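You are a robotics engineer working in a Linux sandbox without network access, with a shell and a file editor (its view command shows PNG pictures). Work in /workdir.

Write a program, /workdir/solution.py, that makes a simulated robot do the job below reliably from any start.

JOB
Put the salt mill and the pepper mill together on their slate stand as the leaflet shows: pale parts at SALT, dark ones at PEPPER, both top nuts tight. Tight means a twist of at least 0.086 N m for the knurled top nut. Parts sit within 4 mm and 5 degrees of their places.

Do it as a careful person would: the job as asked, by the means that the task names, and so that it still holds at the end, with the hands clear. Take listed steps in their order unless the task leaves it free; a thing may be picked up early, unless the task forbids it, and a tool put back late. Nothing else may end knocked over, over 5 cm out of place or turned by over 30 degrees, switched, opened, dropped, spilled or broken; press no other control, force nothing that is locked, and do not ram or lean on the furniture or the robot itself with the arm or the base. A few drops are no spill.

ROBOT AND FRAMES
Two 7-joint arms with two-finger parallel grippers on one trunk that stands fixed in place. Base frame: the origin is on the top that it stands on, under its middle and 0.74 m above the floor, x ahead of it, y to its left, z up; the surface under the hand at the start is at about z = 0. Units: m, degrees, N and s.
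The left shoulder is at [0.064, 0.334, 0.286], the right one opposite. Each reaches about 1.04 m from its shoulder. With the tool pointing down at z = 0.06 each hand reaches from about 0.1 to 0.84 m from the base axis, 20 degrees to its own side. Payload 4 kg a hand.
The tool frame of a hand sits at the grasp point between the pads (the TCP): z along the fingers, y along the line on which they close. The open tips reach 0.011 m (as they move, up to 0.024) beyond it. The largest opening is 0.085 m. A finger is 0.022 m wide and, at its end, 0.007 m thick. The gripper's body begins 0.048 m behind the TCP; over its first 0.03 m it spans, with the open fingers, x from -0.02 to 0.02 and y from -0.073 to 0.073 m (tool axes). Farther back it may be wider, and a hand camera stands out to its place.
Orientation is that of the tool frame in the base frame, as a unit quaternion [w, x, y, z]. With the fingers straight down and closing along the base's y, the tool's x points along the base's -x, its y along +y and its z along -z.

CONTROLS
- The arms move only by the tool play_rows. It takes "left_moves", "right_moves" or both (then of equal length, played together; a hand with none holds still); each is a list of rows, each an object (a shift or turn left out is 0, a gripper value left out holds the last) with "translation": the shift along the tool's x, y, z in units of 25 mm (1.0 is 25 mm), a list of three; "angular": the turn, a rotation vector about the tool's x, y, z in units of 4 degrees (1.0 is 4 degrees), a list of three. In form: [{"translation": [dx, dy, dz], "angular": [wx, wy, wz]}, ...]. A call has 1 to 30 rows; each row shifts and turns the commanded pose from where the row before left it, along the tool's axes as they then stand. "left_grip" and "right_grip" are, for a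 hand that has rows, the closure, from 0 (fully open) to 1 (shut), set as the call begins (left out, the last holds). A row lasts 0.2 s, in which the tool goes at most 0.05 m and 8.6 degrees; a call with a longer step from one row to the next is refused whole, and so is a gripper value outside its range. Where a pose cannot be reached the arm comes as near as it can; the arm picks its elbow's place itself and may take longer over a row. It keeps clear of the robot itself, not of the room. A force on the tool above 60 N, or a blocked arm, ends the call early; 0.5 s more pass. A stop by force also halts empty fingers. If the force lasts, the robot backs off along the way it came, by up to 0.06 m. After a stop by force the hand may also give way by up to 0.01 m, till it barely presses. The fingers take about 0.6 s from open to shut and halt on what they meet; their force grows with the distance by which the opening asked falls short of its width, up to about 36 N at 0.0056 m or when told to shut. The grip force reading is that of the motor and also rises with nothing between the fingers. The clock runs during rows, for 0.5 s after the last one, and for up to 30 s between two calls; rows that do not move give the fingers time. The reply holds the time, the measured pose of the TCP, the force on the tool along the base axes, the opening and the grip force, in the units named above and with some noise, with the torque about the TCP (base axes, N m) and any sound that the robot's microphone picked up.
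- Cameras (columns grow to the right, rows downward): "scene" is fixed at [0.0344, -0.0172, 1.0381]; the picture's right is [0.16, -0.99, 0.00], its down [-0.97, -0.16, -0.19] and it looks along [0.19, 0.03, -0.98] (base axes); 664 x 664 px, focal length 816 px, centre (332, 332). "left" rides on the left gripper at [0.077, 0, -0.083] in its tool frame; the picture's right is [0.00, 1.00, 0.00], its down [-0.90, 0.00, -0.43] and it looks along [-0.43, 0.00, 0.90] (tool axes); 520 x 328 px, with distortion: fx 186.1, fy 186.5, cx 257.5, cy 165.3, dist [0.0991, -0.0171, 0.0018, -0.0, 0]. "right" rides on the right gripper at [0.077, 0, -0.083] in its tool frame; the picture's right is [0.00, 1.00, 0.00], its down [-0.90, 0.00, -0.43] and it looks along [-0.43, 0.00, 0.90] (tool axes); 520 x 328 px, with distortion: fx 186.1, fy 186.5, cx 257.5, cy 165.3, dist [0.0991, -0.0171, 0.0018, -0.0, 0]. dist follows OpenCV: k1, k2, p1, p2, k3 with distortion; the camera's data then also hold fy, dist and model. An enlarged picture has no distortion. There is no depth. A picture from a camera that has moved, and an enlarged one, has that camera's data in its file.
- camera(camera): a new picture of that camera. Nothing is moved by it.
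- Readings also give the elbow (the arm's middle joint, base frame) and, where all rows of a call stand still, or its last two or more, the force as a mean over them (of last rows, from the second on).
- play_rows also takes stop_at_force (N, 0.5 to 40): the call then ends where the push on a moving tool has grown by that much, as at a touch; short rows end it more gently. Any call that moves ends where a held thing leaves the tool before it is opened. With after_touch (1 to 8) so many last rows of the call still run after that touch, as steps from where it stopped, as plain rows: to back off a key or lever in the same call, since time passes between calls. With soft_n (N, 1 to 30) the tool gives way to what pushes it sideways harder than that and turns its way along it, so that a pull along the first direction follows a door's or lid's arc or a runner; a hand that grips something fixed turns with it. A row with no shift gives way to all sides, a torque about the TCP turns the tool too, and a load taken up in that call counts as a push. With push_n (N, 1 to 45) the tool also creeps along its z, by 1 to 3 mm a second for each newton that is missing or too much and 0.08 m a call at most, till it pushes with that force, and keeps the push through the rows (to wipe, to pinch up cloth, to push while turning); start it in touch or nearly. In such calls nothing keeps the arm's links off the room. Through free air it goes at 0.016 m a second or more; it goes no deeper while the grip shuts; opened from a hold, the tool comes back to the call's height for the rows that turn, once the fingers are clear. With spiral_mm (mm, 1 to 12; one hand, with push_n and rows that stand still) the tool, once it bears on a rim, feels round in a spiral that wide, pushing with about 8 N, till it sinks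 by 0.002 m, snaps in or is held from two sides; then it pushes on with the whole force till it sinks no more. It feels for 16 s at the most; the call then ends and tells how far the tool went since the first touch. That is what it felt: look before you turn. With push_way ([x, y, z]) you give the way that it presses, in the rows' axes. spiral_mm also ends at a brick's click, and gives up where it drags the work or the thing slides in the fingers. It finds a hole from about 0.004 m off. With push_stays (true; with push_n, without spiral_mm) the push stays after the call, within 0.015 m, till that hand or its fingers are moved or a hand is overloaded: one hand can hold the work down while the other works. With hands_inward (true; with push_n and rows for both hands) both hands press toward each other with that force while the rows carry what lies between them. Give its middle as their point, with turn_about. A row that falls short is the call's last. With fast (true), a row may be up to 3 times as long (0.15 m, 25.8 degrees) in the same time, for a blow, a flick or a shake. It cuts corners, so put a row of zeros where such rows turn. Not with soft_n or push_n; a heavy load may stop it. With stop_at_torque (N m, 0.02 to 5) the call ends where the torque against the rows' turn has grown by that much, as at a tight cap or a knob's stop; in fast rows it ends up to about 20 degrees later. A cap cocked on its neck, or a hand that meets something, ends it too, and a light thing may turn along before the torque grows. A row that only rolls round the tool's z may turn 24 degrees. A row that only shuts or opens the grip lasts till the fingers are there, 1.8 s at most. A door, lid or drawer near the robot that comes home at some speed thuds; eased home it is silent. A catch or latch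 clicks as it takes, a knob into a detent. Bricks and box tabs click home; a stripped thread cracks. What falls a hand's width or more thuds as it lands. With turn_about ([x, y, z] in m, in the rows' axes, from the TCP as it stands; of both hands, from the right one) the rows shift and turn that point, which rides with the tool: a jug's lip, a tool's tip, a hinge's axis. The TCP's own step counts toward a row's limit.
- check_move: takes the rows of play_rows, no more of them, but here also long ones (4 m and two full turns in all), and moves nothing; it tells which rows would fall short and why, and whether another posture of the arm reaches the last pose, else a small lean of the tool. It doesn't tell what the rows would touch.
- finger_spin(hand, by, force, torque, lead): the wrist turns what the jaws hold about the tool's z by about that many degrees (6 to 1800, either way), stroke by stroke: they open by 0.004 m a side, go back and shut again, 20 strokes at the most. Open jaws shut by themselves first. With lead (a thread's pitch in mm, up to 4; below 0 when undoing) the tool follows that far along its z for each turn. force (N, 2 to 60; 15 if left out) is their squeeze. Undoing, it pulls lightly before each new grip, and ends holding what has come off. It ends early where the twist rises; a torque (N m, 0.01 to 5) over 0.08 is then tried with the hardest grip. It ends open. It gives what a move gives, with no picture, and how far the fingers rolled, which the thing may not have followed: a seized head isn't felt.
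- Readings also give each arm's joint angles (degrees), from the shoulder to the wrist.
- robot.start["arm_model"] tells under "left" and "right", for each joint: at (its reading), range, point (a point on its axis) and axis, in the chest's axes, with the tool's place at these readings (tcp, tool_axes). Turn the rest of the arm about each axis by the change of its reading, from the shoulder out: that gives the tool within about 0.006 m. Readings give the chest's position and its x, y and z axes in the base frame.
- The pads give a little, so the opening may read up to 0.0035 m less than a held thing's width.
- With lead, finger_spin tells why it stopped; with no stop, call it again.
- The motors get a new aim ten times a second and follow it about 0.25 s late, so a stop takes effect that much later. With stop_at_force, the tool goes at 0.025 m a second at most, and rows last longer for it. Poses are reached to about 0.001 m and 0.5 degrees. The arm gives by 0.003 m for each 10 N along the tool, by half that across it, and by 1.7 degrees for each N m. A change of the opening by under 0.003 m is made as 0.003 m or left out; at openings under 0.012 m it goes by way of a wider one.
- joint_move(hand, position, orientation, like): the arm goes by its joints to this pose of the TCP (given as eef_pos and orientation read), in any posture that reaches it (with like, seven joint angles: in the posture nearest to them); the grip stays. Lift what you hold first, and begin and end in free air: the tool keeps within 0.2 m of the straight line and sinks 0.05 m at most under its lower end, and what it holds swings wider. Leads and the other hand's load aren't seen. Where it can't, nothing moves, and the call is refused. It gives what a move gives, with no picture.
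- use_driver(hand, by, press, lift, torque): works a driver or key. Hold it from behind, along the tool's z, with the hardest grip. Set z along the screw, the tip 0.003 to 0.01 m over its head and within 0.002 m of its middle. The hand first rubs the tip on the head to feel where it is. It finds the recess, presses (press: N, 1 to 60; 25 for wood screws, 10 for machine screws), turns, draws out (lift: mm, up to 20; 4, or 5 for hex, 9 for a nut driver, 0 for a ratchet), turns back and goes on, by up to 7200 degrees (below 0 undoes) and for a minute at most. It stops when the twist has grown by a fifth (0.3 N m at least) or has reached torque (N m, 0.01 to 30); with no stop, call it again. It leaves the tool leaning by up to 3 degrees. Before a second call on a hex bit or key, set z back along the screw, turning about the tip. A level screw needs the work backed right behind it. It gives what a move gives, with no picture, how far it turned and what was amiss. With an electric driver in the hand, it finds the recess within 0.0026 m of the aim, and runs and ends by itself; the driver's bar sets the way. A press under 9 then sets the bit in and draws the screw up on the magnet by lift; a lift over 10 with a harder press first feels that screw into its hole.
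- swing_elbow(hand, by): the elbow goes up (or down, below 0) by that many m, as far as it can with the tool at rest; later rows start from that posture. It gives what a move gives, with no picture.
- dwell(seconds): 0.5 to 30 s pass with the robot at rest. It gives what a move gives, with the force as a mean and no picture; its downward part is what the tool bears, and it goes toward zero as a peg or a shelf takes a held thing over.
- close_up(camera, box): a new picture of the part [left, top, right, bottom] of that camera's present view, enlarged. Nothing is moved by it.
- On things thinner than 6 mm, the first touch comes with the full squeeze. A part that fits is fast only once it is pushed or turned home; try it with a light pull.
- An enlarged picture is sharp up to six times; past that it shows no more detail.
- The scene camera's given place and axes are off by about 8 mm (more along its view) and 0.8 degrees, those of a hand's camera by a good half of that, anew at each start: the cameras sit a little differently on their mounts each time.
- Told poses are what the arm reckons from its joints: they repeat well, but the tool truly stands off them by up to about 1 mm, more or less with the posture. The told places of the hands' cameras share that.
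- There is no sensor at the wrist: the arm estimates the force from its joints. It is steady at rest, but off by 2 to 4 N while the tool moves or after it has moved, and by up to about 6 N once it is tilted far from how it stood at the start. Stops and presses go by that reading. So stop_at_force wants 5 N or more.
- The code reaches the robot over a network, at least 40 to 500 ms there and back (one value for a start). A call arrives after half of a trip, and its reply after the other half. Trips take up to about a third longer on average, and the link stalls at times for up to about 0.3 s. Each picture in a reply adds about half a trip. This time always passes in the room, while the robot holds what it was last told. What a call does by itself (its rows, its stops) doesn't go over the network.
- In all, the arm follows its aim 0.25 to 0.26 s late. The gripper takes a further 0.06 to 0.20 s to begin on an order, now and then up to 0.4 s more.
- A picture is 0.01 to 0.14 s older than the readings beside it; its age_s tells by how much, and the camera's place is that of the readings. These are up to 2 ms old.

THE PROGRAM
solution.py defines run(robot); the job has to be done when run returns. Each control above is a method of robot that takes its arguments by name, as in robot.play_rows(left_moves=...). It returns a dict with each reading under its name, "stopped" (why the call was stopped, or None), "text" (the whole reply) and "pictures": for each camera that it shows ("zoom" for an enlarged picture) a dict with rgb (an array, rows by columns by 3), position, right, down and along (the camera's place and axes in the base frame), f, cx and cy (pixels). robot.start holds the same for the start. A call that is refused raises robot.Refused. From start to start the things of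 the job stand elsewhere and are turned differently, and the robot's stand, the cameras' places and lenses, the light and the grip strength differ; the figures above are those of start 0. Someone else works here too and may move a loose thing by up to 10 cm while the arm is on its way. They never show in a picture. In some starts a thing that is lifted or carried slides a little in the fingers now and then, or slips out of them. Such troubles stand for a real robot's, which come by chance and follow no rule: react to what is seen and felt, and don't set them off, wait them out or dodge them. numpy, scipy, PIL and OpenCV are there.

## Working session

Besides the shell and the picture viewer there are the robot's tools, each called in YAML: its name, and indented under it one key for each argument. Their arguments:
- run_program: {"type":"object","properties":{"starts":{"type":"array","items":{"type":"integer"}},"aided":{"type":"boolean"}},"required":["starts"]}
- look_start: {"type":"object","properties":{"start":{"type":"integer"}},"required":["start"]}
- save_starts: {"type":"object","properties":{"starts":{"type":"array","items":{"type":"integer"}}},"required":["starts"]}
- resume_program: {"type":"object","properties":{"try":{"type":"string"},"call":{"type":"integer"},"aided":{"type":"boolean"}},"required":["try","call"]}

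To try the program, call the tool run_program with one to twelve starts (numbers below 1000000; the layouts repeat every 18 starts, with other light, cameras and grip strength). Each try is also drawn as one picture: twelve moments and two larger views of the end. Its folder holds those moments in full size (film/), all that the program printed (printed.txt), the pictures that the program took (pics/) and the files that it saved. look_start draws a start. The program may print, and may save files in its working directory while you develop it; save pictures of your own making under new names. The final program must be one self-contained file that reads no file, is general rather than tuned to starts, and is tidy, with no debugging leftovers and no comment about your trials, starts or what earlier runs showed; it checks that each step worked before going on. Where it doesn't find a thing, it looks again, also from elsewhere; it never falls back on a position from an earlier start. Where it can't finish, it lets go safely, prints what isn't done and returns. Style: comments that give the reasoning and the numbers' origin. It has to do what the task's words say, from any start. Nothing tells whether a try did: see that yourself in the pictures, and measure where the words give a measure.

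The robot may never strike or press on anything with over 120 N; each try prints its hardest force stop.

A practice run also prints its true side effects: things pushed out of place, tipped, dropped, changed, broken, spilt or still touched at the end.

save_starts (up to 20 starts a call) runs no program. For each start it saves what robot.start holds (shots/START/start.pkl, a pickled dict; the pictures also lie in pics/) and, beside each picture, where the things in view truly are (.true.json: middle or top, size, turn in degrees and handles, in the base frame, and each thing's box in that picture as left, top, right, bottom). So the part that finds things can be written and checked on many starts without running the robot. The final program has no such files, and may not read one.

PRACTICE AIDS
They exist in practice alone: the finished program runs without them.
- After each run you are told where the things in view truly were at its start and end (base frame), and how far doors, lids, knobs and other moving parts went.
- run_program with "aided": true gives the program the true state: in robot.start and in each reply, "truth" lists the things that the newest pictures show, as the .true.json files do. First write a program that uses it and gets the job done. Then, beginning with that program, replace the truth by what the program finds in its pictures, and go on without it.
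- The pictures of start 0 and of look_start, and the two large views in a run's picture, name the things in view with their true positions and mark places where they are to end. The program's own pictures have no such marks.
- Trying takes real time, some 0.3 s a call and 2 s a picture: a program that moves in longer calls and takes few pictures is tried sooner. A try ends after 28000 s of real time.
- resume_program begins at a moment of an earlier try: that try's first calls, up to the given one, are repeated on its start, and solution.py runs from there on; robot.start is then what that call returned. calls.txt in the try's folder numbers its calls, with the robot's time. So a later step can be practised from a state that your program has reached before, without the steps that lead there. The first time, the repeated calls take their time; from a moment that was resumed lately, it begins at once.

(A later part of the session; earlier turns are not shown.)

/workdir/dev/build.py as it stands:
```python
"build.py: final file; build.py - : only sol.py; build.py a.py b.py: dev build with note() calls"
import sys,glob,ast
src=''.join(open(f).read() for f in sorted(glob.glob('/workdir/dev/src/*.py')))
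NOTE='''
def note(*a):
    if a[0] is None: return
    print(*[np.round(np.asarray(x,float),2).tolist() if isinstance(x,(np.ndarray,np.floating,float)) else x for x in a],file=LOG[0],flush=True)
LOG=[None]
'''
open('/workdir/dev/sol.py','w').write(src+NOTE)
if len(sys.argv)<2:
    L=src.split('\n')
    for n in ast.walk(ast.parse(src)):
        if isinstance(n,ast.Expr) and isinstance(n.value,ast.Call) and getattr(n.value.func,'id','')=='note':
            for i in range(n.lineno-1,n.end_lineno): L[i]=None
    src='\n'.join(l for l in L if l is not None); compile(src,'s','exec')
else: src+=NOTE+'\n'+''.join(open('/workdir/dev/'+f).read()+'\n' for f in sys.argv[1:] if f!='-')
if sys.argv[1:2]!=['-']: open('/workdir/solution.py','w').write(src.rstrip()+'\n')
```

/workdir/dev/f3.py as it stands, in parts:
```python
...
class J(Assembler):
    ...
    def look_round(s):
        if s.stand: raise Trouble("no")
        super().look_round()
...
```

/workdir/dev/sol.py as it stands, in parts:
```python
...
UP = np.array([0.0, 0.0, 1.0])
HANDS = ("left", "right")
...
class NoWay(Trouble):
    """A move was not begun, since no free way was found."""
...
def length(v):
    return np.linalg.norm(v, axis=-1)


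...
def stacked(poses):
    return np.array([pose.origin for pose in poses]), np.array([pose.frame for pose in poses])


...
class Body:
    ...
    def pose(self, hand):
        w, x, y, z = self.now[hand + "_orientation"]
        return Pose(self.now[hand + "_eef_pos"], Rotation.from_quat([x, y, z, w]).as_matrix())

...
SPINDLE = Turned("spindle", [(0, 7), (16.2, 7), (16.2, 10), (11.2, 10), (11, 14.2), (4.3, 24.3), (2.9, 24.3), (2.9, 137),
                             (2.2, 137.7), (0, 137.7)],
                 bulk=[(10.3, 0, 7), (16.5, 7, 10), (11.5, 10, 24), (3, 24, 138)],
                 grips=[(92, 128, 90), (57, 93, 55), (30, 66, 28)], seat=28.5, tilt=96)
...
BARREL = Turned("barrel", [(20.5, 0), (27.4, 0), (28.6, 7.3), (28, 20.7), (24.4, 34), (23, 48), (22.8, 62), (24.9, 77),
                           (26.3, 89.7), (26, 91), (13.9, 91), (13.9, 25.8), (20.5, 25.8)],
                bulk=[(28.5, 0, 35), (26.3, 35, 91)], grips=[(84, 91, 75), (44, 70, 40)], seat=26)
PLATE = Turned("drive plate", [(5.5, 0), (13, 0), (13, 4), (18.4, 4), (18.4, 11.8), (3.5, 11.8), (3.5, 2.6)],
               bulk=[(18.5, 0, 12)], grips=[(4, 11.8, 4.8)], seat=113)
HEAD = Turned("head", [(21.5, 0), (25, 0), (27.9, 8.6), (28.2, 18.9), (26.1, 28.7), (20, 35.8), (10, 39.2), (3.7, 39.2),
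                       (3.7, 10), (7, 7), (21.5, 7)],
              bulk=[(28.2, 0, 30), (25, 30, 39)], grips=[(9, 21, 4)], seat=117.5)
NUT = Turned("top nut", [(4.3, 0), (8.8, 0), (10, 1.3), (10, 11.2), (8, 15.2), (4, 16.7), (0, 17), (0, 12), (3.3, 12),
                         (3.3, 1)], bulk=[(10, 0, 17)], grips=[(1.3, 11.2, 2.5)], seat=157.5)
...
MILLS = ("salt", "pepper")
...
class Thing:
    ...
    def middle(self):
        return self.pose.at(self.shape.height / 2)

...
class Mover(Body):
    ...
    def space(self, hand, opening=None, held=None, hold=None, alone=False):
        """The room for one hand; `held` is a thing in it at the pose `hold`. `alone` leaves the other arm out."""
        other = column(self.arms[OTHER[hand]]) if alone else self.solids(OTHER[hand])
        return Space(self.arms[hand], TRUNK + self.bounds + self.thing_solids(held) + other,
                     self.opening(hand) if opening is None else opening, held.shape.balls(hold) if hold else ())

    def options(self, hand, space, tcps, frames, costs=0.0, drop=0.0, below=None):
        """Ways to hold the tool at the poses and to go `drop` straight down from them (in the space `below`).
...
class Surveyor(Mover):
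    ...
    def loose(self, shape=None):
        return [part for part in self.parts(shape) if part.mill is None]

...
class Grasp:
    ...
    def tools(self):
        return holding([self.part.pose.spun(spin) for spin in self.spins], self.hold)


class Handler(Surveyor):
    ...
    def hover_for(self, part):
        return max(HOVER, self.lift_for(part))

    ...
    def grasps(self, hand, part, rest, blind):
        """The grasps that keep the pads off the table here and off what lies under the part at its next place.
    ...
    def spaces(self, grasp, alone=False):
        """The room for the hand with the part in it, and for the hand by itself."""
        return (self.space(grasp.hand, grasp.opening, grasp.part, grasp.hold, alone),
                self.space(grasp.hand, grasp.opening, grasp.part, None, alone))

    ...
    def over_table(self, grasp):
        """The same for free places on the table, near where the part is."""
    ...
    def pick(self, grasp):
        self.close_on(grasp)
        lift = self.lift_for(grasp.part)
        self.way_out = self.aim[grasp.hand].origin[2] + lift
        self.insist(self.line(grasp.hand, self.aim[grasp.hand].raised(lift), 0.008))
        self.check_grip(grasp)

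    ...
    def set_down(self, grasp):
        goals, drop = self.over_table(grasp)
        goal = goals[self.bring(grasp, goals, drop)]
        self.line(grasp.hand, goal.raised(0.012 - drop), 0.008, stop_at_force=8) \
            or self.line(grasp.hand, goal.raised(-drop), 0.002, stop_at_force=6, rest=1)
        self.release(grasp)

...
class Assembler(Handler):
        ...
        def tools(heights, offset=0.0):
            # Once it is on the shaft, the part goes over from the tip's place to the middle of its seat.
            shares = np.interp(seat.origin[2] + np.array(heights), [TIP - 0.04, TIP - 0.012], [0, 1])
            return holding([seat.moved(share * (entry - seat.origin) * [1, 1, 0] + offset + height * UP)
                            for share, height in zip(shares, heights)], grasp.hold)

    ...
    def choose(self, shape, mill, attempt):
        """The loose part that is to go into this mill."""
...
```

run_program:
  starts: [5,10,11,13,17,19]

```text
start 5: the program ran to its end; ended at 1415 s after 485 calls; force stops 0; side effects: none; picture: runs/023_start5/film.png
truly, at the start (base frame, m): mill spindle middle [0.237, 0.104, 0.069], turned -66.0 degrees; salt grinding ring middle [0.293, -0.156, 0.007], turned -72.0 degrees; salt mill barrel middle [0.386, -0.172, 0.046], turned -136.0 degrees; drive plate middle [0.107, -0.009, 0.006], turned -119.0 degrees; salt mill head middle [0.185, -0.197, 0.02], turned -10.0 degrees; mill spindle middle [0.398, 0.11, 0.069], turned -92.0 degrees; pepper grinding ring middle [0.129, 0.201, 0.007], turned -103.0 degrees; pepper mill barrel middle [0.061, -0.195, 0.046], turned 117.0 degrees; drive plate middle [0.076, -0.091, 0.006], turned 32.0 degrees; pepper mill head middle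 [0.217, 0.205, 0.02], turned 37.0 degrees; knurled top nut middle [0.406, 0.015, 0.009], turned -134.0 degrees; knurled top nut middle [0.275, -0.239, 0.009], turned 13.0 degrees; leaflet middle [0.569, -0.065, 0.133], turned -89.0 degrees; spindle block middle [0.323, -0.04, 0.009], turned -90.0 degrees; slate mill stand middle [0.198, -0.04, 0.018], turned -90.0 degrees
truly, at the end (base frame, m): mill spindle middle [0.206, -0.095, 0.098], turned -93.0 degrees; salt mill barrel middle [0.207, 0.015, 0.072], turned -141.0 degrees; salt mill head middle [0.207, 0.015, 0.138], turned 93.0 degrees; mill spindle middle [0.206, 0.015, 0.098], turned -94.0 degrees; pepper mill barrel middle [0.206, -0.094, 0.072], turned 82.0 degrees; pepper mill head middle [0.206, -0.095, 0.138], turned -44.0 degrees; knurled top nut middle [0.206, 0.015, 0.166], turned -166.0 degrees; knurled top nut middle [0.206, -0.095, 0.166], turned -20.0 degrees; star face plate middle [0.298, -0.498, 0.01], turned -54.0 degrees
undone [] clock 1415.4 cpu 74.17004379 rss 322

start 10: the program ran to its end; ended at 1310 s after 488 calls; force stops 0; side effects: none; picture: runs/023_start10/film.png
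truly, at the start (base frame, m): mill spindle middle [0.41, 0.149, 0.069], turned -25.0 degrees; salt grinding ring middle [0.46, -0.178, 0.007], turned 90.0 degrees; salt mill barrel middle [0.36, -0.296, 0.046], turned -70.0 degrees; drive plate middle [0.455, -0.017, 0.006], turned -50.0 degrees; salt mill head middle [0.201, -0.257, 0.02], turned -71.0 degrees; mill spindle middle [0.218, -0.339, 0.069], turned 13.0 degrees; pepper grinding ring middle [0.343, 0.023, 0.007], turned 40.0 degrees; pepper mill barrel middle [0.36, -0.21, 0.046], turned -93.0 degrees; drive plate middle [0.155, -0.144, 0.006], turned 137.0 degrees; pepper mill head middle [0.032, 0.116, 0.02], turned -81.0 degrees; knurled top nut middle [0.157, 0.197, 0.009], turned 18.0 degrees; knurled top nut middle [0.294, -0.263, 0.009], turned 92.0 degrees; spindle block middle [0.373, -0.09, 0.009], turned -90.0 degrees; slate mill stand middle [0.248, -0.09, 0.018], turned -90.0 degrees; leaflet middle [0.608, -0.071, 0.133], turned -90.0 degrees
truly, at the end (base frame, m): mill spindle middle [0.256, -0.035, 0.098], turned -4.0 degrees; salt grinding ring middle [0.256, -0.035, 0.046], turned 44.0 degrees; salt mill barrel middle [0.257, -0.035, 0.072], turned -52.0 degrees; drive plate middle [0.256, -0.035, 0.12], turned -56.0 degrees; salt mill head middle [0.256, -0.035, 0.138], turned 14.0 degrees; pepper grinding ring middle [0.257, -0.144, 0.046], turned 33.0 degrees; pepper mill barrel middle [0.258, -0.144, 0.072], turned -99.0 degrees; pepper mill head middle [0.257, -0.145, 0.138], turned -43.0 degrees; knurled top nut middle [0.256, -0.035, 0.166], turned -13.0 degrees; knurled top nut middle [0.256, -0.145, 0.166], turned 151.0 degrees; star face plate middle [0.348, -0.547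, 0.01], turned -54.0 degrees
undone [] clock 1310.0 cpu 71.95299172 rss 313

start 11: the program ran to its end; ended at 1235 s after 477 calls; force stops 0; side effects: none; picture: runs/023_start11/film.png
truly, at the start (base frame, m): mill spindle middle [0.467, 0.003, 0.069], turned 67.0 degrees; salt grinding ring middle [0.427, -0.229, 0.007], turned 100.0 degrees; salt mill barrel middle [0.295, 0.235, 0.046], turned 65.0 degrees; drive plate middle [0.45, 0.101, 0.006], turned 47.0 degrees; salt mill head middle [0.181, -0.196, 0.02], turned -175.0 degrees; mill spindle middle [0.354, -0.176, 0.069], turned -69.0 degrees; pepper grinding ring middle [0.157, 0.061, 0.007], turned -23.0 degrees; pepper mill barrel middle [0.306, -0.265, 0.046], turned 172.0 degrees; drive plate middle [0.144, -0.273, 0.006], turned 47.0 degrees; pepper mill head middle [0.136, 0.243, 0.02], turned -10.0 degrees; knurled top nut middle [0.21, 0.107, 0.009], turned -67.0 degrees; knurled top nut middle [0.228, -0.284, 0.009], turned -125.0 degrees; spindle block middle [0.373, -0.04, 0.009], turned -90.0 degrees; leaflet middle [0.613, -0.097, 0.133], turned -90.0 degrees; slate mill stand middle [0.248, -0.04, 0.018], turned -90.0 degrees
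truly, at the end (base frame, m): mill spindle middle [0.256, 0.015, 0.098], turned 87.0 degrees; salt mill barrel middle [0.256, 0.015, 0.072], turned 61.0 degrees; drive plate middle [0.256, 0.015, 0.12], turned 55.0 degrees; salt mill head middle [0.256, 0.015, 0.138], turned 174.0 degrees; pepper mill barrel middle [0.256, -0.095, 0.072], turned 168.0 degrees; pepper mill head middle [0.257, -0.095, 0.138], turned 16.0 degrees; knurled top nut middle [0.256, 0.015, 0.166], turned -98.0 degrees; knurled top nut middle [0.256, -0.095, 0.166], turned -158.0 degrees; star face plate middle [0.348, -0.498, 0.01], turned -54.0 degrees
undone [] clock 1235.3 cpu 66.892383286 rss 315

start 13: the program ran to its end; ended at 1344 s after 481 calls; force stops 0; side effects: none; picture: runs/023_start13/film.png
truly, at the start (base frame, m): mill spindle middle [0.367, -0.193, 0.069], turned 69.0 degrees; salt grinding ring middle [0.139, -0.151, 0.007], turned 180.0 degrees; salt mill barrel middle [0.374, 0.089, 0.046], turned 21.0 degrees; drive plate middle [0.087, 0.175, 0.006], turned -61.0 degrees; salt mill head middle [0.324, -0.329, 0.02], turned 75.0 degrees; mill spindle middle [0.228, -0.237, 0.069], turned -59.0 degrees; pepper grinding ring middle [0.235, 0.065, 0.007], turned 118.0 degrees; pepper mill barrel middle [0.417, -0.32, 0.046], turned -132.0 degrees; drive plate middle [0.123, 0.016, 0.006], turned 128.0 degrees; pepper mill head middle [0.293, 0.185, 0.02], turned -40.0 degrees; knurled top nut middle [0.293, 0.071, 0.009], turned -69.0 degrees; knurled top nut middle [0.393, -0.245, 0.009], turned 165.0 degrees; leaflet middle [0.572, -0.091, 0.133], turned -90.0 degrees; spindle block middle [0.373, -0.09, 0.009], turned -90.0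 degrees; slate mill stand middle [0.248, -0.09, 0.018], turned -90.0 degrees
truly, at the end (base frame, m): salt mill barrel middle [0.256, -0.034, 0.072], turned 2.0 degrees; salt mill head middle [0.257, -0.035, 0.138], turned 70.0 degrees; pepper mill barrel middle [0.255, -0.146, 0.072], turned -136.0 degrees; pepper mill head middle [0.255, -0.145, 0.138], turned -48.0 degrees; knurled top nut middle [0.256, -0.035, 0.166], turned -104.0 degrees; knurled top nut middle [0.256, -0.145, 0.166], turned 134.0 degrees; star face plate middle [0.348, -0.548, 0.01], turned -54.0 degrees
undone [] clock 1343.7 cpu 63.009203874 rss 321

start 17: the program ran to its end; ended at 1394 s after 474 calls; force stops 0; side effects: none; picture: runs/023_start17/film.png
truly, at the start (base frame, m): mill spindle middle [0.447, -0.224, 0.069], turned 67.0 degrees; salt grinding ring middle [0.114, -0.026, 0.007], turned 29.0 degrees; salt mill barrel middle [0.223, 0.337, 0.046], turned 59.0 degrees; drive plate middle [0.215, 0.198, 0.006], turned -112.0 degrees; salt mill head middle [0.299, -0.238, 0.02], turned 79.0 degrees; mill spindle middle [0.388, -0.15, 0.069], turned 21.0 degrees; pepper grinding ring middle [0.147, 0.098, 0.007], turned 138.0 degrees; pepper mill barrel middle [0.305, -0.144, 0.046], turned -29.0 degrees; drive plate middle [0.083, -0.106, 0.006], turned 27.0 degrees; pepper mill head middle [0.401, 0.245, 0.02], turned 73.0 degrees; knurled top nut middle [0.329, 0.298, 0.009], turned -145.0 degrees; knurled top nut middle [0.15, -0.093, 0.009], turned -170.0 degrees; leaflet middle [0.618, 0.054, 0.133], turned -89.0 degrees; spindle block middle [0.373, 0.01, 0.009], turned -90.0 degrees; slate mill stand middle [0.248, 0.01, 0.018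], turned -90.0 degrees
truly, at the end (base frame, m): salt mill barrel middle [0.256, 0.066, 0.072], turned -30.0 degrees; salt mill head middle [0.256, 0.066, 0.138], turned 81.0 degrees; pepper mill barrel middle [0.257, -0.046, 0.072], turned -35.0 degrees; pepper mill head middle [0.256, -0.045, 0.138], turned 7.0 degrees; knurled top nut middle [0.256, 0.065, 0.166], turned 155.0 degrees; knurled top nut middle [0.256, -0.045, 0.166], turned 159.0 degrees; star face plate middle [0.348, -0.447, 0.01], turned -54.0 degrees
undone [] clock 1393.6 cpu 72.975453225 rss 320

start 19: the program ran to its end; ended at 1590 s after 542 calls; force stops 0; side effects: none; picture: runs/023_start19/film.png
truly, at the start (base frame, m): mill spindle middle [0.48, 0.162, 0.069], turned 157.0 degrees; salt grinding ring middle [0.093, -0.034, 0.007], turned 49.0 degrees; salt mill barrel middle [0.37, 0.295, 0.046], turned -96.0 degrees; drive plate middle [0.416, 0.121, 0.006], turned -145.0 degrees; salt mill head middle [0.459, -0.213, 0.02], turned 160.0 degrees; mill spindle middle [0.203, 0.267, 0.069], turned 178.0 degrees; pepper grinding ring middle [0.107, 0.044, 0.007], turned 44.0 degrees; pepper mill barrel middle [0.271, -0.206, 0.046], turned 155.0 degrees; drive plate middle [0.094, -0.17, 0.006], turned -79.0 degrees; pepper mill head middle [0.311, 0.192, 0.02], turned 79.0 degrees; knurled top nut middle [0.119, 0.119, 0.009], turned -137.0 degrees; knurled top nut middle [0.384, -0.084, 0.009], turned 176.0 degrees; spindle block middle [0.373, 0.01, 0.009], turned -90.0 degrees; slate mill stand middle [0.248, 0.01, 0.018], turned -90.0 degrees; leaflet middle [0.626, -0.041, 0.133], turned -90.0 degrees
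truly, at the end (base frame, m): mill spindle middle [0.256, -0.045, 0.098], turned 177.0 degrees; salt mill barrel middle [0.256, 0.065, 0.072], turned -99.0 degrees; drive plate middle [0.256, 0.065, 0.12], turned -148.0 degrees; salt mill head middle [0.256, 0.065, 0.138], turned 156.0 degrees; pepper mill barrel middle [0.257, -0.045, 0.072], turned 152.0 degrees; pepper mill head middle [0.256, -0.045, 0.138], turned 75.0 degrees; knurled top nut middle [0.256, 0.065, 0.166], turned -166.0 degrees; knurled top nut middle [0.256, -0.045, 0.166], turned 153.0 degrees; star face plate middle [0.348, -0.447, 0.01], turned -54.0 degrees
salt mill, grinding ring: stopped in row 9 (right hand): the held thing left the tool; the commanded pose is now the measured one; looking again
undone [] clock 1590.2 cpu 75.785284765 rss 312
```

```bash
cd /workdir/runs; for r in 023_*; do echo == $r; grep -E "TROUBLE|POSTURE|REFUSED|survey failed" $r/notes.txt | cut -c1-250; done; grep -h "spin " 023_start5/notes.txt | grep -v grasp | cut -c1-200; cat 023_start5/printed.txt | tail -5
```

```text
== 023_start10
== 023_start11
== 023_start13
== 023_start17
== 023_start19
TROUBLE 448.1 stopped in row 9 (right hand): the held thing left the tool; the commanded pose is now the measured one
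== 023_start5
  spin None 890.0 [-0.9, 2.4, -1.0] 4.63
  spin None 530.0 [-1.2, 0.7, -1.6] 4.03
  spin None 420.0 [-1.6, 0.2, -1.7] 3.93
  spin the twist at the wrist rose to the torque asked for 327.0 [0.4, 1.1, -1.3] 4.33
  spin the twist at the wrist rose to the torque asked for 11.0 [-0.1, -0.2, -1.5] 4.13
  spin None 900.0 [0.16, 0.71, 0.6] 6.53
  spin None 580.0 [-0.44, -0.19, -1.8] 4.13
  spin None 420.0 [1.56, -0.79, -2.9] 3.03
  spin the twist at the wrist rose to the torque asked for 274.0 [-0.34, -0.59, -2.8] 3.13
  spin the twist at the wrist rose to the torque asked for 2.0 [-0.14, -0.39, -2.7] 3.23
undone [] clock 1415.4 cpu 74.17004379 rss 322
```

View /workdir/runs/023_start19/film.png

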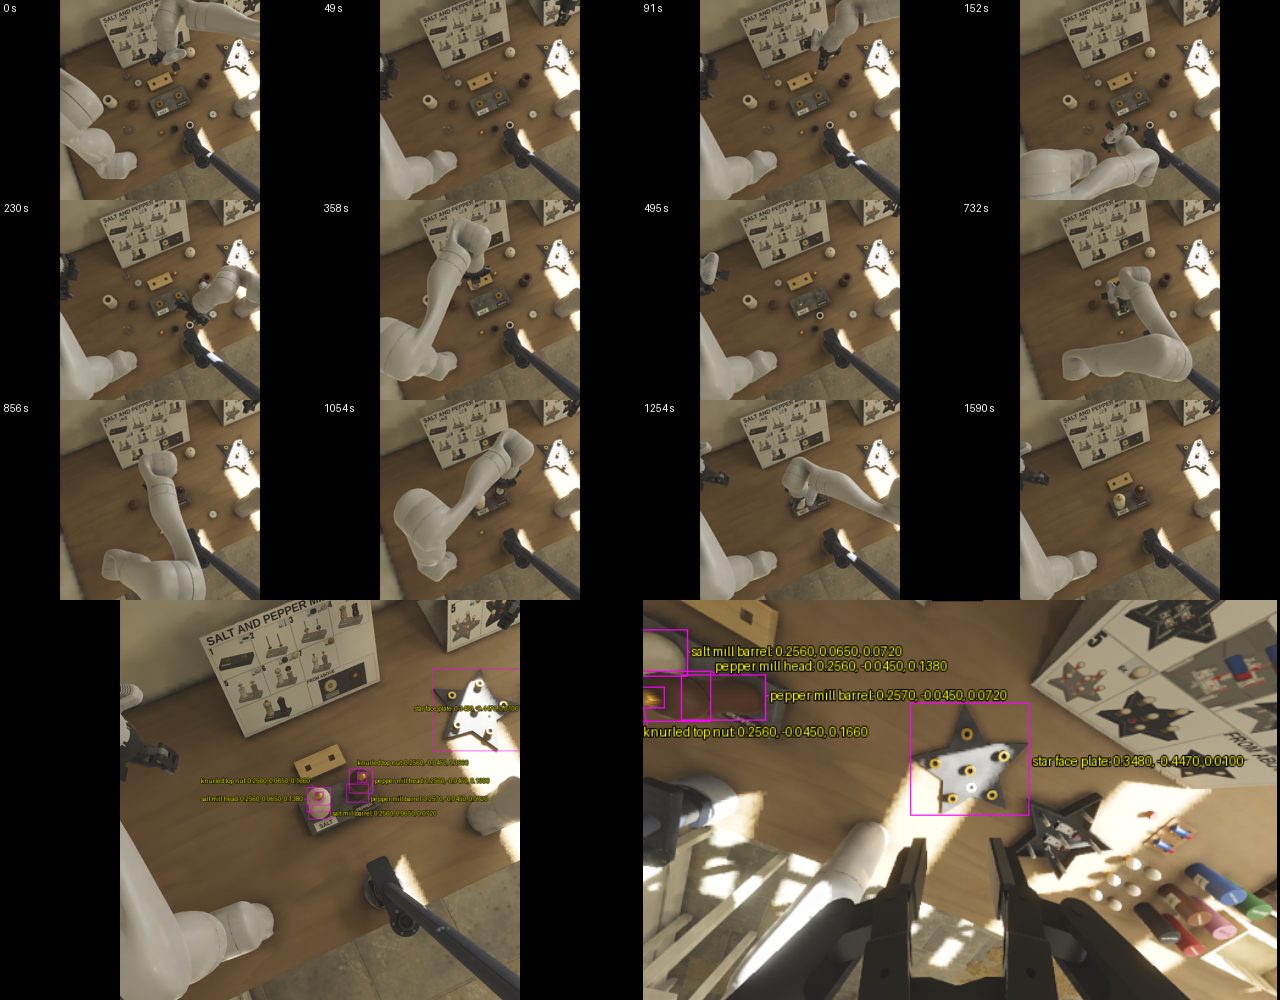

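```bash
cd /workdir/dev; cat > m.py <<'EOF'
def meddle(job,robot):
    "practice only: lay parts down gently in odd poses, then let the normal program find and fit them"
    rng=np.random.default_rng(int(abs(robot.start['left_eef_pos'][0]*1e4+robot.start['right_eef_pos'][1]*1e6)))
    a,b=MILLS[::1 if rng.random()<.5 else -1]
    plan={(SPINDLE,a):[90]*(rng.random()<.5),(BARREL,b):[90,180][:rng.integers(3)],(PLATE,a):[120],(HEAD,b):[120],(NUT,a):[90],(NUT,b):[90,180]*(rng.random()<.5)}
    note('PLAN',{(s.name,m):v for (s,m),v in plan.items()})
    fit_part=job.fit_part
    def find(part,rest):
        drop=job.hover_for(part)
        for hand in sorted(HANDS,key=lambda h:length(job.arms[h].shoulder-part.middle())):
            for g in job.grasps(hand,part,rest,False):
                t,f=stacked(g.tools())
                if job.options(hand,job.space(hand,g.opening,alone=True),t+drop*UP,f,0.,drop):
                    goals,down=job.over_table(g); l,e=job.spaces(g,alone=True)
                    if job.options(hand,l,*stacked(goals),0.,down,e): return g
        raise NoWay('no staging grasp')
    def staged(shape,mill):
        part=None
        for rest in plan.get((shape,mill),()):
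            try:
                odd=[p for p in job.loose(shape) if p.pose.axis[2]<.9]
                part=odd[0] if odd else job.choose(shape,mill,0)
                g=find(part,rest); job.pick(g); job.set_down(g); note('STAGED',shape.name,rest,g.part.middle()*1e3,job.now['clock'])
            except NoWay as why:
                note('STAGE failed',shape.name,rest,why)
                if job.grasp is None: break
            except Trouble as why: note('STAGE failed',shape.name,rest,why)
            job.look_round()
        fit_part(shape,mill)
    job.fit_part=staged
EOF
python3 build.py m.py k.py; cat f3.py
```

```text
"whole job on the kinematic stand-in, vision mocked"
import sys,time,os
os.environ['OMP_NUM_THREADS']='1'
import sol
from fake import *
SH={'spindle':SPINDLE,'ring':RING,'barrel':BARREL,'plate':PLATE,'head':HEAD,'nut':NUT}
sol.fit=lambda views,shape,pose,*a,**k:(pose,0.8,1.0)
sol.foot_scores=lambda v,p:np.eye(90)[17]
VERB=os.environ.get('V')
if not VERB: sol.note=lambda *a:None
class F(Fake):
    def __init__(s,n): super().__init__(n); s.now['stopped']=None; s.spins=0
    def play_rows(s,**k):
        r=super().play_rows(**k)
        for h in HANDS:
            if k.get(h+'_grip')==1 and s.job.grasp: s.now[h+'_opening']=s.job.grasp.width-0.001
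        return {**s.now,'stopped':None}
    def finger_spin(s,hand,**k):
        s.spins+=1
        return {**s.now,'stopped':'twist' if s.spins%4 in(3,0) else None,'fingers rolled':2 if s.spins%4==0 else 900}
class J(Assembler):
    def look(s,hand,target,radius):
        class V:
            def behind(v,_): return v
        return V()
    def load(s):
        T={(t['name'],tuple(t['centre'])):t for t in s.robot.start['truth']}
        for t in T.values():
            c=np.array(t['centre']); n=t['name']; R=turn([0,0,np.radians(t['yaw']+90)])
            if n=='leaflet':
                if s.leaflet is None or abs(c[1])<abs(s.leaflet.pose.origin[1]): s.leaflet=Thing(LEAFLET,Pose(c*[1,1,0]-0.048*R[:,0],R))
            elif 'slate' in n: s.stand=Thing(STAND,Pose(c*[1,1,0],R))
            elif 'block' in n: s.block=Thing(BLOCK,Pose(c*[1,1,0],R))
        s.things=[s.stand,s.block]; s.sockets=dict(zip(MILLS,SOCKETS)); s.stands={h:s.stand.pose for h in HANDS}
        for t in T.values():
            c=np.array(t['centre']); n=t['name']
            if n.split()[-1] not in SH: continue
            sh=SH[n.split()[-1]]; a=UP
            if t['tilt']>5: a=turn(np.radians(t['tilt'])*heading(np.array(t.get('az',20)+90.)))@UP
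            p=Pose(c-a*sh.height/2 if t['tilt']>5 else c*[1,1,0],frame_about(a))
            s.shade=0.5 if 'salt' in n else -0.3
            s.add_part([],sh,p); s.things[-1].shade=s.shade; s.things[-1].name=n
    def look_round(s):
        if s.stand: raise Trouble("no")
        super().look_round()
    def survey(s):
        for h in HANDS: s.park(h)
        if s.stand is None:
            s.fence(True); s.overview(); s.load()
        s.fence()
    def inspect(s,shape,pose):
        g=Thing(shape,pose); s.things.append(g); v=s.views_of(pose.at(shape.height/2),0.03); s.things.remove(g)
        if len(v)<3: print('  only',len(v),'views',shape.name)
        if shape is not SPINDLE or 1: 
            if angle_between(pose.axis,UP)<80: pose=Pose(pose.origin if pose.origin[2]>0.02 and pose.axis[2]>.99 else pose.at(shape.height/2)*[1,1,0])
        s.add_part([],shape,pose); s.things[-1].shade=s.last.shade; return True
    def plan(s,part,mill):
        s.last=part; g=super().plan(part,mill); s.log.append(f"{part.shape.name[:2]}:{g.hand[0]}{g.slant}"+('' if g.rest is None else f'>{g.rest}')+'B'*g.blind); return g
def go(n,mod=None):
    r=F(n); j=r.job=J(r); j.log=[]; t=time.time()
    try: j.assemble()
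    except Trouble as w: print('STOP',w)
    j.finish(); print(n,r.calls,round(r.now['clock']),round(time.time()-t),' '.join(j.log),j.undone(),flush=True)
if __name__=='__main__':
    for n in map(int,sys.argv[1:]): go(n)
```

run_program:
  starts: [20,21,24,26,27,30]

```text
start 20: the program ran to its end; ended at 1207 s after 651 calls; force stops 0; side effects: none; picture: runs/024_start20/film.png
truly, at the start (base frame, m): mill spindle middle [0.329, -0.228, 0.069], turned 8.0 degrees; salt grinding ring middle [0.045, -0.212, 0.007], turned 99.0 degrees; salt mill barrel middle [0.252, 0.095, 0.046], turned 106.0 degrees; drive plate middle [0.154, 0.001, 0.006], turned 54.0 degrees; salt mill head middle [0.244, -0.334, 0.02], turned 71.0 degrees; mill spindle middle [0.449, -0.111, 0.069], turned 166.0 degrees; pepper grinding ring middle [0.194, 0.221, 0.007], turned -117.0 degrees; pepper mill barrel middle [0.443, -0.246, 0.046], turned -15.0 degrees; drive plate middle [0.146, -0.163, 0.006], turned -119.0 degrees; pepper mill head middle [0.383, 0.201, 0.02], turned 64.0 degrees; knurled top nut middle [0.393, 0.113, 0.009], turned 54.0 degrees; knurled top nut middle [0.221, -0.238, 0.009], turned 68.0 degrees; leaflet middle [0.608, -0.099, 0.133], turned -86.0 degrees; spindle block middle [0.373, -0.09, 0.009], turned -90.0 degrees; slate mill stand middle [0.248, -0.09, 0.018], turned -90.0 degrees
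truly, at the end (base frame, m): mill spindle middle [0.255, -0.145, 0.098], turned 0.0 degrees; salt grinding ring middle [0.256, -0.034, 0.047], turned 79.0 degrees; salt mill barrel middle [0.256, -0.033, 0.072], turned 106.0 degrees; drive plate middle [0.154, 0.001, 0.006], turned 54.0 degrees; salt mill head middle [0.244, -0.334, 0.02], turned 71.0 degrees; mill spindle middle [0.256, -0.035, 0.098], turned -176.0 degrees; pepper grinding ring middle [0.254, -0.145, 0.047], turned 109.0 degrees; pepper mill barrel middle [0.37, -0.293, 0.046], turned -177.0 degrees; drive plate middle [0.146, -0.163, 0.006], turned -119.0 degrees; pepper mill head middle [0.383, 0.201, 0.02], turned 64.0 degrees; knurled top nut middle [0.393, 0.113, 0.009], turned 54.0 degrees; knurled top nut middle [0.221, -0.238, 0.009], turned 68.0 degrees; star face plate middle [0.348, -0.548, 0.01], turned -54.0 degrees
pepper mill, barrel: the barrel cannot be reached; looking again
pepper mill, barrel: the barrel cannot be reached; looking again
pepper mill, barrel: the barrel cannot be reached; looking again
pepper mill, barrel: the barrel cannot be reached; looking again
pepper mill, barrel: the barrel cannot be reached; looking again
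pepper mill, barrel: the barrel cannot be reached; looking again
pepper mill, barrel: the barrel cannot be reached; looking again
pepper mill, barrel: the barrel cannot be reached; looking again
Stopped: the barrel could not be fitted.
undone ['barrel of the pepper mill', 'drive plate of the salt mill', 'drive plate of the pepper mill', 'head of the salt mill', 'head of the pepper mill', 'top nut of the salt mill', 'top nut of the pepper mill'] clock 1207.3 cpu 135.258336423 rss 324

start 21: the program ran to its end; ended at 1846 s after 756 calls; force stops 0; side effects: none; picture: runs/024_start21/film.png
truly, at the start (base frame, m): mill spindle middle [0.45, -0.122, 0.069], turned 25.0 degrees; salt grinding ring middle [0.116, 0.0, 0.007], turned -150.0 degrees; salt mill barrel middle [0.403, 0.269, 0.046], turned -106.0 degrees; drive plate middle [0.267, 0.188, 0.006], turned -168.0 degrees; salt mill head middle [0.305, -0.242, 0.02], turned 89.0 degrees; mill spindle middle [0.103, -0.174, 0.069], turned 76.0 degrees; pepper grinding ring middle [0.172, 0.201, 0.007], turned -26.0 degrees; pepper mill barrel middle [0.337, -0.163, 0.046], turned -81.0 degrees; drive plate middle [0.247, -0.166, 0.006], turned 60.0 degrees; pepper mill head middle [0.196, 0.322, 0.02], turned -163.0 degrees; knurled top nut middle [0.415, 0.17, 0.009], turned 105.0 degrees; knurled top nut middle [0.362, -0.091, 0.009], turned 74.0 degrees; spindle block middle [0.373, 0.01, 0.009], turned -90.0 degrees; leaflet middle [0.597, 0.068, 0.133], turned -87.0 degrees; slate mill stand middle [0.248, 0.01, 0.018], turned -90.0 degrees
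truly, at the end (base frame, m): mill spindle middle [0.256, 0.065, 0.098], turned 87.0 degrees; salt mill barrel middle [0.257, 0.066, 0.072], turned 173.0 degrees; drive plate middle [0.256, 0.066, 0.12], turned 136.0 degrees; salt mill head middle [0.256, 0.066, 0.138], turned 150.0 degrees; pepper mill barrel middle [0.256, -0.045, 0.072], turned 153.0 degrees; pepper mill head middle [0.257, -0.045, 0.138], turned 61.0 degrees; knurled top nut middle [0.256, 0.065, 0.166], turned -27.0 degrees; knurled top nut middle [0.256, -0.045, 0.166], turned 125.0 degrees; star face plate middle [0.348, -0.448, 0.01], turned -54.0 degrees
pepper mill, barrel: stopped in row 13 (right hand): the held thing left the tool; the commanded pose is now the measured one; looking again
undone [] clock 1845.5 cpu 161.626600202 rss 334

start 24: the program ran to its end; ended at 4281 s after 2295 calls; force stops 0; side effects: sl face was pushed out of place; picture: runs/024_start24/film.png
truly, at the start (base frame, m): mill spindle middle [0.42, 0.14, 0.069], turned 24.0 degrees; salt grinding ring middle [0.042, -0.163, 0.007], turned -36.0 degrees; salt mill barrel middle [0.228, 0.299, 0.046], turned -116.0 degrees; drive plate middle [0.466, 0.008, 0.006], turned -3.0 degrees; salt mill head middle [0.12, -0.102, 0.02], turned 9.0 degrees; mill spindle middle [0.071, 0.087, 0.069], turned 116.0 degrees; pepper grinding ring middle [0.108, 0.019, 0.007], turned -67.0 degrees; pepper mill barrel middle [0.411, -0.199, 0.046], turned -74.0 degrees; drive plate middle [0.224, -0.198, 0.006], turned 68.0 degrees; pepper mill head middle [0.398, 0.269, 0.02], turned -40.0 degrees; knurled top nut middle [0.328, 0.299, 0.009], turned 33.0 degrees; knurled top nut middle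 [0.32, -0.123, 0.009], turned -7.0 degrees; leaflet middle [0.618, 0.008, 0.133], turned -87.0 degrees; spindle block middle [0.373, 0.01, 0.009], turned -90.0 degrees; slate mill stand middle [0.248, 0.01, 0.018], turned -90.0 degrees
truly, at the end (base frame, m): mill spindle middle [0.376, 0.013, 0.025], turned 114.0 degrees; salt grinding ring middle [0.336, -0.011, 0.018], turned -80.0 degrees; salt mill barrel middle [0.207, -0.081, 0.026], turned -121.0 degrees; drive plate middle [0.178, -0.286, 0.006], turned 120.0 degrees; salt mill head middle [0.248, -0.007, 0.138], turned 16.0 degrees; mill spindle middle [0.248, -0.006, 0.098], turned 74.0 degrees; pepper mill barrel middle [0.247, -0.007, 0.072], turned -62.0 degrees; pepper mill head middle [0.398, 0.269, 0.02], turned -40.0 degrees; knurled top nut middle [0.281, 0.099, 0.045], turned 95.0 degrees; knurled top nut middle [0.31, 0.173, 0.009], turned -104.0 degrees; star face plate middle [0.31, -0.208, 0.014], turned -46.0 degrees
pepper mill, spindle: the spindle lies askew in the fingers; looking again
salt mill, grinding ring: the grinding ring is not in the fingers; looking again
salt mill, drive plate: stopped in row 5 (left hand): the held thing left the tool; the commanded pose is now the measured one; looking again
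pepper mill, head: the head lies askew in the fingers; looking again
pepper mill, head: the head does not go onto its seat; looking again
pepper mill, head: the head does not go onto its seat; looking again
pepper mill, head: the head does not go onto its seat; looking again
salt mill, top nut: the top nut is not where it was put; looking again
salt mill, top nut: the top nut is not where it was put; looking again
salt mill, top nut: the top nut is not in the fingers; looking again
salt mill, top nut: the top nut is no longer where it was; looking again
salt mill, top nut: the top nut is not where it was put; looking again
salt mill, top nut: the top nut lies askew in the fingers; looking again
salt mill, top nut: stopped in row 17 (right hand): the held thing left the tool; the commanded pose is now the measured one; looking again
salt mill, top nut: the top nut is no longer where it was; looking again
Stopped: the top nut could not be fitted.
undone ['top nut of the salt mill', 'top nut of the pepper mill'] clock 4281.3 cpu 528.14448733 rss 391

start 26: the program ran to its end; ended at 1591 s after 846 calls; force stops 0; side effects: none; picture: runs/024_start26/film.png
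truly, at the start (base frame, m): mill spindle middle [0.443, -0.223, 0.069], turned -119.0 degrees; salt grinding ring middle [0.253, -0.138, 0.007], turned 88.0 degrees; salt mill barrel middle [0.46, -0.084, 0.046], turned 117.0 degrees; drive plate middle [0.25, 0.248, 0.006], turned -7.0 degrees; salt mill head middle [0.305, -0.227, 0.02], turned -92.0 degrees; mill spindle middle [0.119, 0.161, 0.069], turned -1.0 degrees; pepper grinding ring middle [0.087, -0.049, 0.007], turned -145.0 degrees; pepper mill barrel middle [0.108, 0.038, 0.046], turned -77.0 degrees; drive plate middle [0.323, -0.154, 0.006], turned -77.0 degrees; pepper mill head middle [0.457, 0.276, 0.02], turned -52.0 degrees; knurled top nut middle [0.334, 0.142, 0.009], turned -169.0 degrees; knurled top nut middle [0.142, -0.099, 0.009], turned 147.0 degrees; leaflet middle [0.612, 0.001, 0.133], turned -90.0 degrees; spindle block middle [0.373, 0.01, 0.009], turned -90.0 degrees; slate mill stand middle [0.248, 0.01, 0.018], turned -90.0 degrees
truly, at the end (base frame, m): mill spindle middle [0.256, 0.065, 0.098], turned -90.0 degrees; salt mill barrel middle [0.258, 0.066, 0.072], turned 116.0 degrees; drive plate middle [0.25, 0.248, 0.006], turned -7.0 degrees; salt mill head middle [0.305, -0.227, 0.02], turned -92.0 degrees; mill spindle middle [0.256, -0.045, 0.098], turned -179.0 degrees; pepper grinding ring middle [0.257, -0.045, 0.047], turned -140.0 degrees; pepper mill barrel middle [0.429, 0.154, 0.046], turned 15.0 degrees; drive plate middle [0.323, -0.154, 0.006], turned -77.0 degrees; pepper mill head middle [0.457, 0.276, 0.02], turned -52.0 degrees; knurled top nut middle [0.334, 0.142, 0.009], turned -169.0 degrees; knurled top nut middle [0.142, -0.099, 0.009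], turned 147.0 degrees; star face plate middle [0.348, -0.447, 0.01], turned -54.0 degrees
pepper mill, spindle: no spindle was found; looking again
pepper mill, spindle: no spindle was found; looking again
pepper mill, barrel: the barrel cannot be reached; looking again
pepper mill, barrel: the barrel cannot be reached; looking again
pepper mill, barrel: the barrel cannot be reached; looking again
pepper mill, barrel: the barrel cannot be reached; looking again
pepper mill, barrel: the barrel cannot be reached; looking again
pepper mill, barrel: the barrel cannot be reached; looking again
pepper mill, barrel: the barrel cannot be reached; looking again
pepper mill, barrel: the barrel cannot be reached; looking again
Stopped: the barrel could not be fitted.
undone ['barrel of the pepper mill', 'drive plate of the salt mill', 'drive plate of the pepper mill', 'head of the salt mill', 'head of the pepper mill', 'top nut of the salt mill', 'top nut of the pepper mill'] clock 1590.5 cpu 225.511093851 rss 315

start 27: the program ran to its end; ended at 1270 s after 685 calls; force stops 0; side effects: none; picture: runs/024_start27/film.png
truly, at the start (base frame, m): mill spindle middle [0.467, -0.094, 0.069], turned 99.0 degrees; salt grinding ring middle [0.111, -0.098, 0.007], turned -134.0 degrees; salt mill barrel middle [0.351, 0.075, 0.046], turned 176.0 degrees; drive plate middle [0.157, 0.09, 0.006], turned 129.0 degrees; salt mill head middle [0.275, -0.246, 0.02], turned -37.0 degrees; mill spindle middle [0.363, -0.152, 0.069], turned 95.0 degrees; pepper grinding ring middle [0.275, 0.222, 0.007], turned 178.0 degrees; pepper mill barrel middle [0.422, -0.262, 0.046], turned -172.0 degrees; drive plate middle [0.084, -0.186, 0.006], turned 170.0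 degrees; pepper mill head middle [0.354, 0.283, 0.02], turned 155.0 degrees; knurled top nut middle [0.392, 0.154, 0.009], turned -179.0 degrees; knurled top nut middle [0.421, -0.152, 0.009], turned 115.0 degrees; spindle block middle [0.373, -0.04, 0.009], turned -90.0 degrees; leaflet middle [0.603, -0.018, 0.133], turned -89.0 degrees; slate mill stand middle [0.248, -0.04, 0.018], turned -90.0 degrees
truly, at the end (base frame, m): mill spindle middle [0.256, 0.015, 0.098], turned -179.0 degrees; salt mill barrel middle [0.257, 0.014, 0.072], turned 176.0 degrees; drive plate middle [0.157, 0.09, 0.006], turned 129.0 degrees; salt mill head middle [0.275, -0.246, 0.02], turned -37.0 degrees; mill spindle middle [0.256, -0.095, 0.098], turned 90.0 degrees; pepper grinding ring middle [0.257, -0.096, 0.047], turned 178.0 degrees; pepper mill barrel middle [0.272, 0.158, 0.046], turned -104.0 degrees; drive plate middle [0.084, -0.186, 0.006], turned 170.0 degrees; pepper mill head middle [0.354, 0.283, 0.02], turned 155.0 degrees; knurled top nut middle [0.392, 0.154, 0.009], turned -179.0 degrees; knurled top nut middle [0.421, -0.152, 0.009], turned 115.0 degrees; star face plate middle [0.348, -0.498, 0.01], turned -54.0 degrees
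pepper mill, barrel: the barrel cannot be reached; looking again
pepper mill, barrel: the barrel cannot be reached; looking again
pepper mill, barrel: the barrel cannot be reached; looking again
pepper mill, barrel: the barrel cannot be reached; looking again
pepper mill, barrel: the barrel cannot be reached; looking again
pepper mill, barrel: the barrel cannot be reached; looking again
pepper mill, barrel: the barrel cannot be reached; looking again
pepper mill, barrel: the barrel cannot be reached; looking again
Stopped: the barrel could not be fitted.
undone ['barrel of the pepper mill', 'drive plate of the salt mill', 'drive plate of the pepper mill', 'head of the salt mill', 'head of the pepper mill', 'top nut of the salt mill', 'top nut of the pepper mill'] clock 1269.8 cpu 179.848116131 rss 363

start 30: the program ran to its end; ended at 1150 s after 519 calls; force stops 0; side effects: none; picture: runs/024_start30/film.png
truly, at the start (base frame, m): mill spindle middle [0.103, 0.046, 0.069], turned 135.0 degrees; salt grinding ring middle [0.139, -0.136, 0.007], turned 71.0 degrees; salt mill barrel middle [0.328, 0.149, 0.046], turned 21.0 degrees; drive plate middle [0.189, 0.061, 0.006], turned 160.0 degrees; salt mill head middle [0.467, -0.063, 0.02], turned 80.0 degrees; mill spindle middle [0.473, -0.176, 0.069], turned 57.0 degrees; pepper grinding ring middle [0.064, -0.203, 0.007], turned 71.0 degrees; pepper mill barrel middle [0.289, -0.318, 0.046], turned 126.0 degrees; drive plate middle [0.254, 0.049, 0.006], turned 85.0 degrees; pepper mill head middle [0.237, 0.173, 0.02], turned 18.0 degrees; knurled top nut middle [0.383, 0.059, 0.009], turned -143.0 degrees; knurled top nut middle [0.328, -0.225, 0.009], turned -40.0 degrees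; leaflet middle [0.624, -0.097, 0.133], turned -89.0 degrees; spindle block middle [0.373, -0.09, 0.009], turned -90.0 degrees; slate mill stand middle [0.248, -0.09, 0.018], turned -90.0 degrees
truly, at the end (base frame, m): salt mill barrel middle [0.257, -0.036, 0.072], turned 20.0 degrees; salt mill head middle [0.256, -0.035, 0.138], turned 79.0 degrees; mill spindle middle [0.257, -0.145, 0.098], turned 89.0 degrees; pepper mill barrel middle [0.257, -0.145, 0.072], turned -2.0 degrees; drive plate middle [0.256, -0.145, 0.12], turned 85.0 degrees; pepper mill head middle [0.256, -0.144, 0.138], turned -12.0 degrees; knurled top nut middle [0.328, 0.124, 0.01], turned 119.0 degrees; spindle block middle [0.373, -0.09, 0.009], turned -90.0 degrees; slate mill stand middle [0.248, -0.09, 0.018], turned -90.0 degrees; leaflet middle [0.624, -0.097, 0.133], turned -89.0 degrees
salt mill, top nut: there is no free way; looking again
Stopped: there is no free way.
undone ['top nut of the salt mill', 'top nut of the pepper mill'] clock 1149.3 cpu 228.825001659 rss 316
```

```bash
cd /workdir/runs; for r in 024_start{20,21,26,27,30}; do echo == $r; grep -E "PLAN|STAGE|TROUBLE|POSTURE|REFUSED|survey failed" $r/notes.txt | cut -c1-200 | grep -v "cannot be reached"; done
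```

```text
== 024_start20
PLAN {('spindle', 'salt'): [], ('barrel', 'pepper'): [90, 180], ('drive plate', 'salt'): [120], ('head', 'pepper'): [120], ('top nut', 'salt'): [90], ('top nut', 'pepper'): []}
STAGED barrel 90 [350.62, -314.02, 29.46] 613.4
STAGED barrel 180 [369.66, -294.05, 46.21] 736.5
== 024_start21
PLAN {('spindle', 'pepper'): [], ('barrel', 'salt'): [90], ('drive plate', 'pepper'): [120], ('head', 'salt'): [120], ('top nut', 'pepper'): [90], ('top nut', 'salt'): [90, 180]}
STAGED barrel 90 [149.37, 198.22, 27.94] 497.6
TROUBLE 673.0 stopped in row 13 (right hand): the held thing left the tool; the commanded pose is now the measured one
STAGE failed drive plate 120 no staging grasp
STAGE failed head 120 no staging grasp
STAGE failed top nut 90 stopped in row 5 (left hand): the held thing left the tool; the commanded pose is now the measured one
STAGE failed top nut 180 no staging grasp
STAGED top nut 90 [409.99, -218.92, 14.91] 1484.7
== 024_start26
PLAN {('spindle', 'salt'): [90], ('barrel', 'pepper'): [90, 180], ('drive plate', 'salt'): [120], ('head', 'pepper'): [120], ('top nut', 'salt'): [90], ('top nut', 'pepper'): []}
STAGED spindle 90 [349.59, 232.7, 20.0] 253.4
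TROUBLE 453.3 no spindle was found
TROUBLE 591.3 no spindle was found
STAGED barrel 90 [350.03, 232.99, 27.34] 970.5
STAGED barrel 180 [429.72, 153.15, 49.35] 1081.0
== 024_start27
PLAN {('spindle', 'salt'): [], ('barrel', 'pepper'): [90, 180], ('drive plate', 'salt'): [120], ('head', 'pepper'): [120], ('top nut', 'salt'): [90], ('top nut', 'pepper'): []}
STAGED barrel 90 [170.25, -241.54, 29.74] 626.5
STAGED barrel 180 [270.09, 158.98, 49.32] 801.1
== 024_start30
PLAN {('spindle', 'salt'): [], ('barrel', 'pepper'): [90, 180], ('drive plate', 'salt'): [120], ('head', 'pepper'): [120], ('top nut', 'salt'): [90], ('top nut', 'pepper'): []}
STAGED barrel 90 [230.04, -277.82, 27.66] 623.1
STAGE failed barrel 180 no staging grasp
STAGE failed drive plate 120 no staging grasp
STAGE failed head 120 no staging grasp
STAGED top nut 90 [330.1, 122.18, 14.37] 1037.9
TROUBLE 1149.3 there is no free way
survey failed there is no free way
survey failed there is no free way
survey failed there is no free way
```

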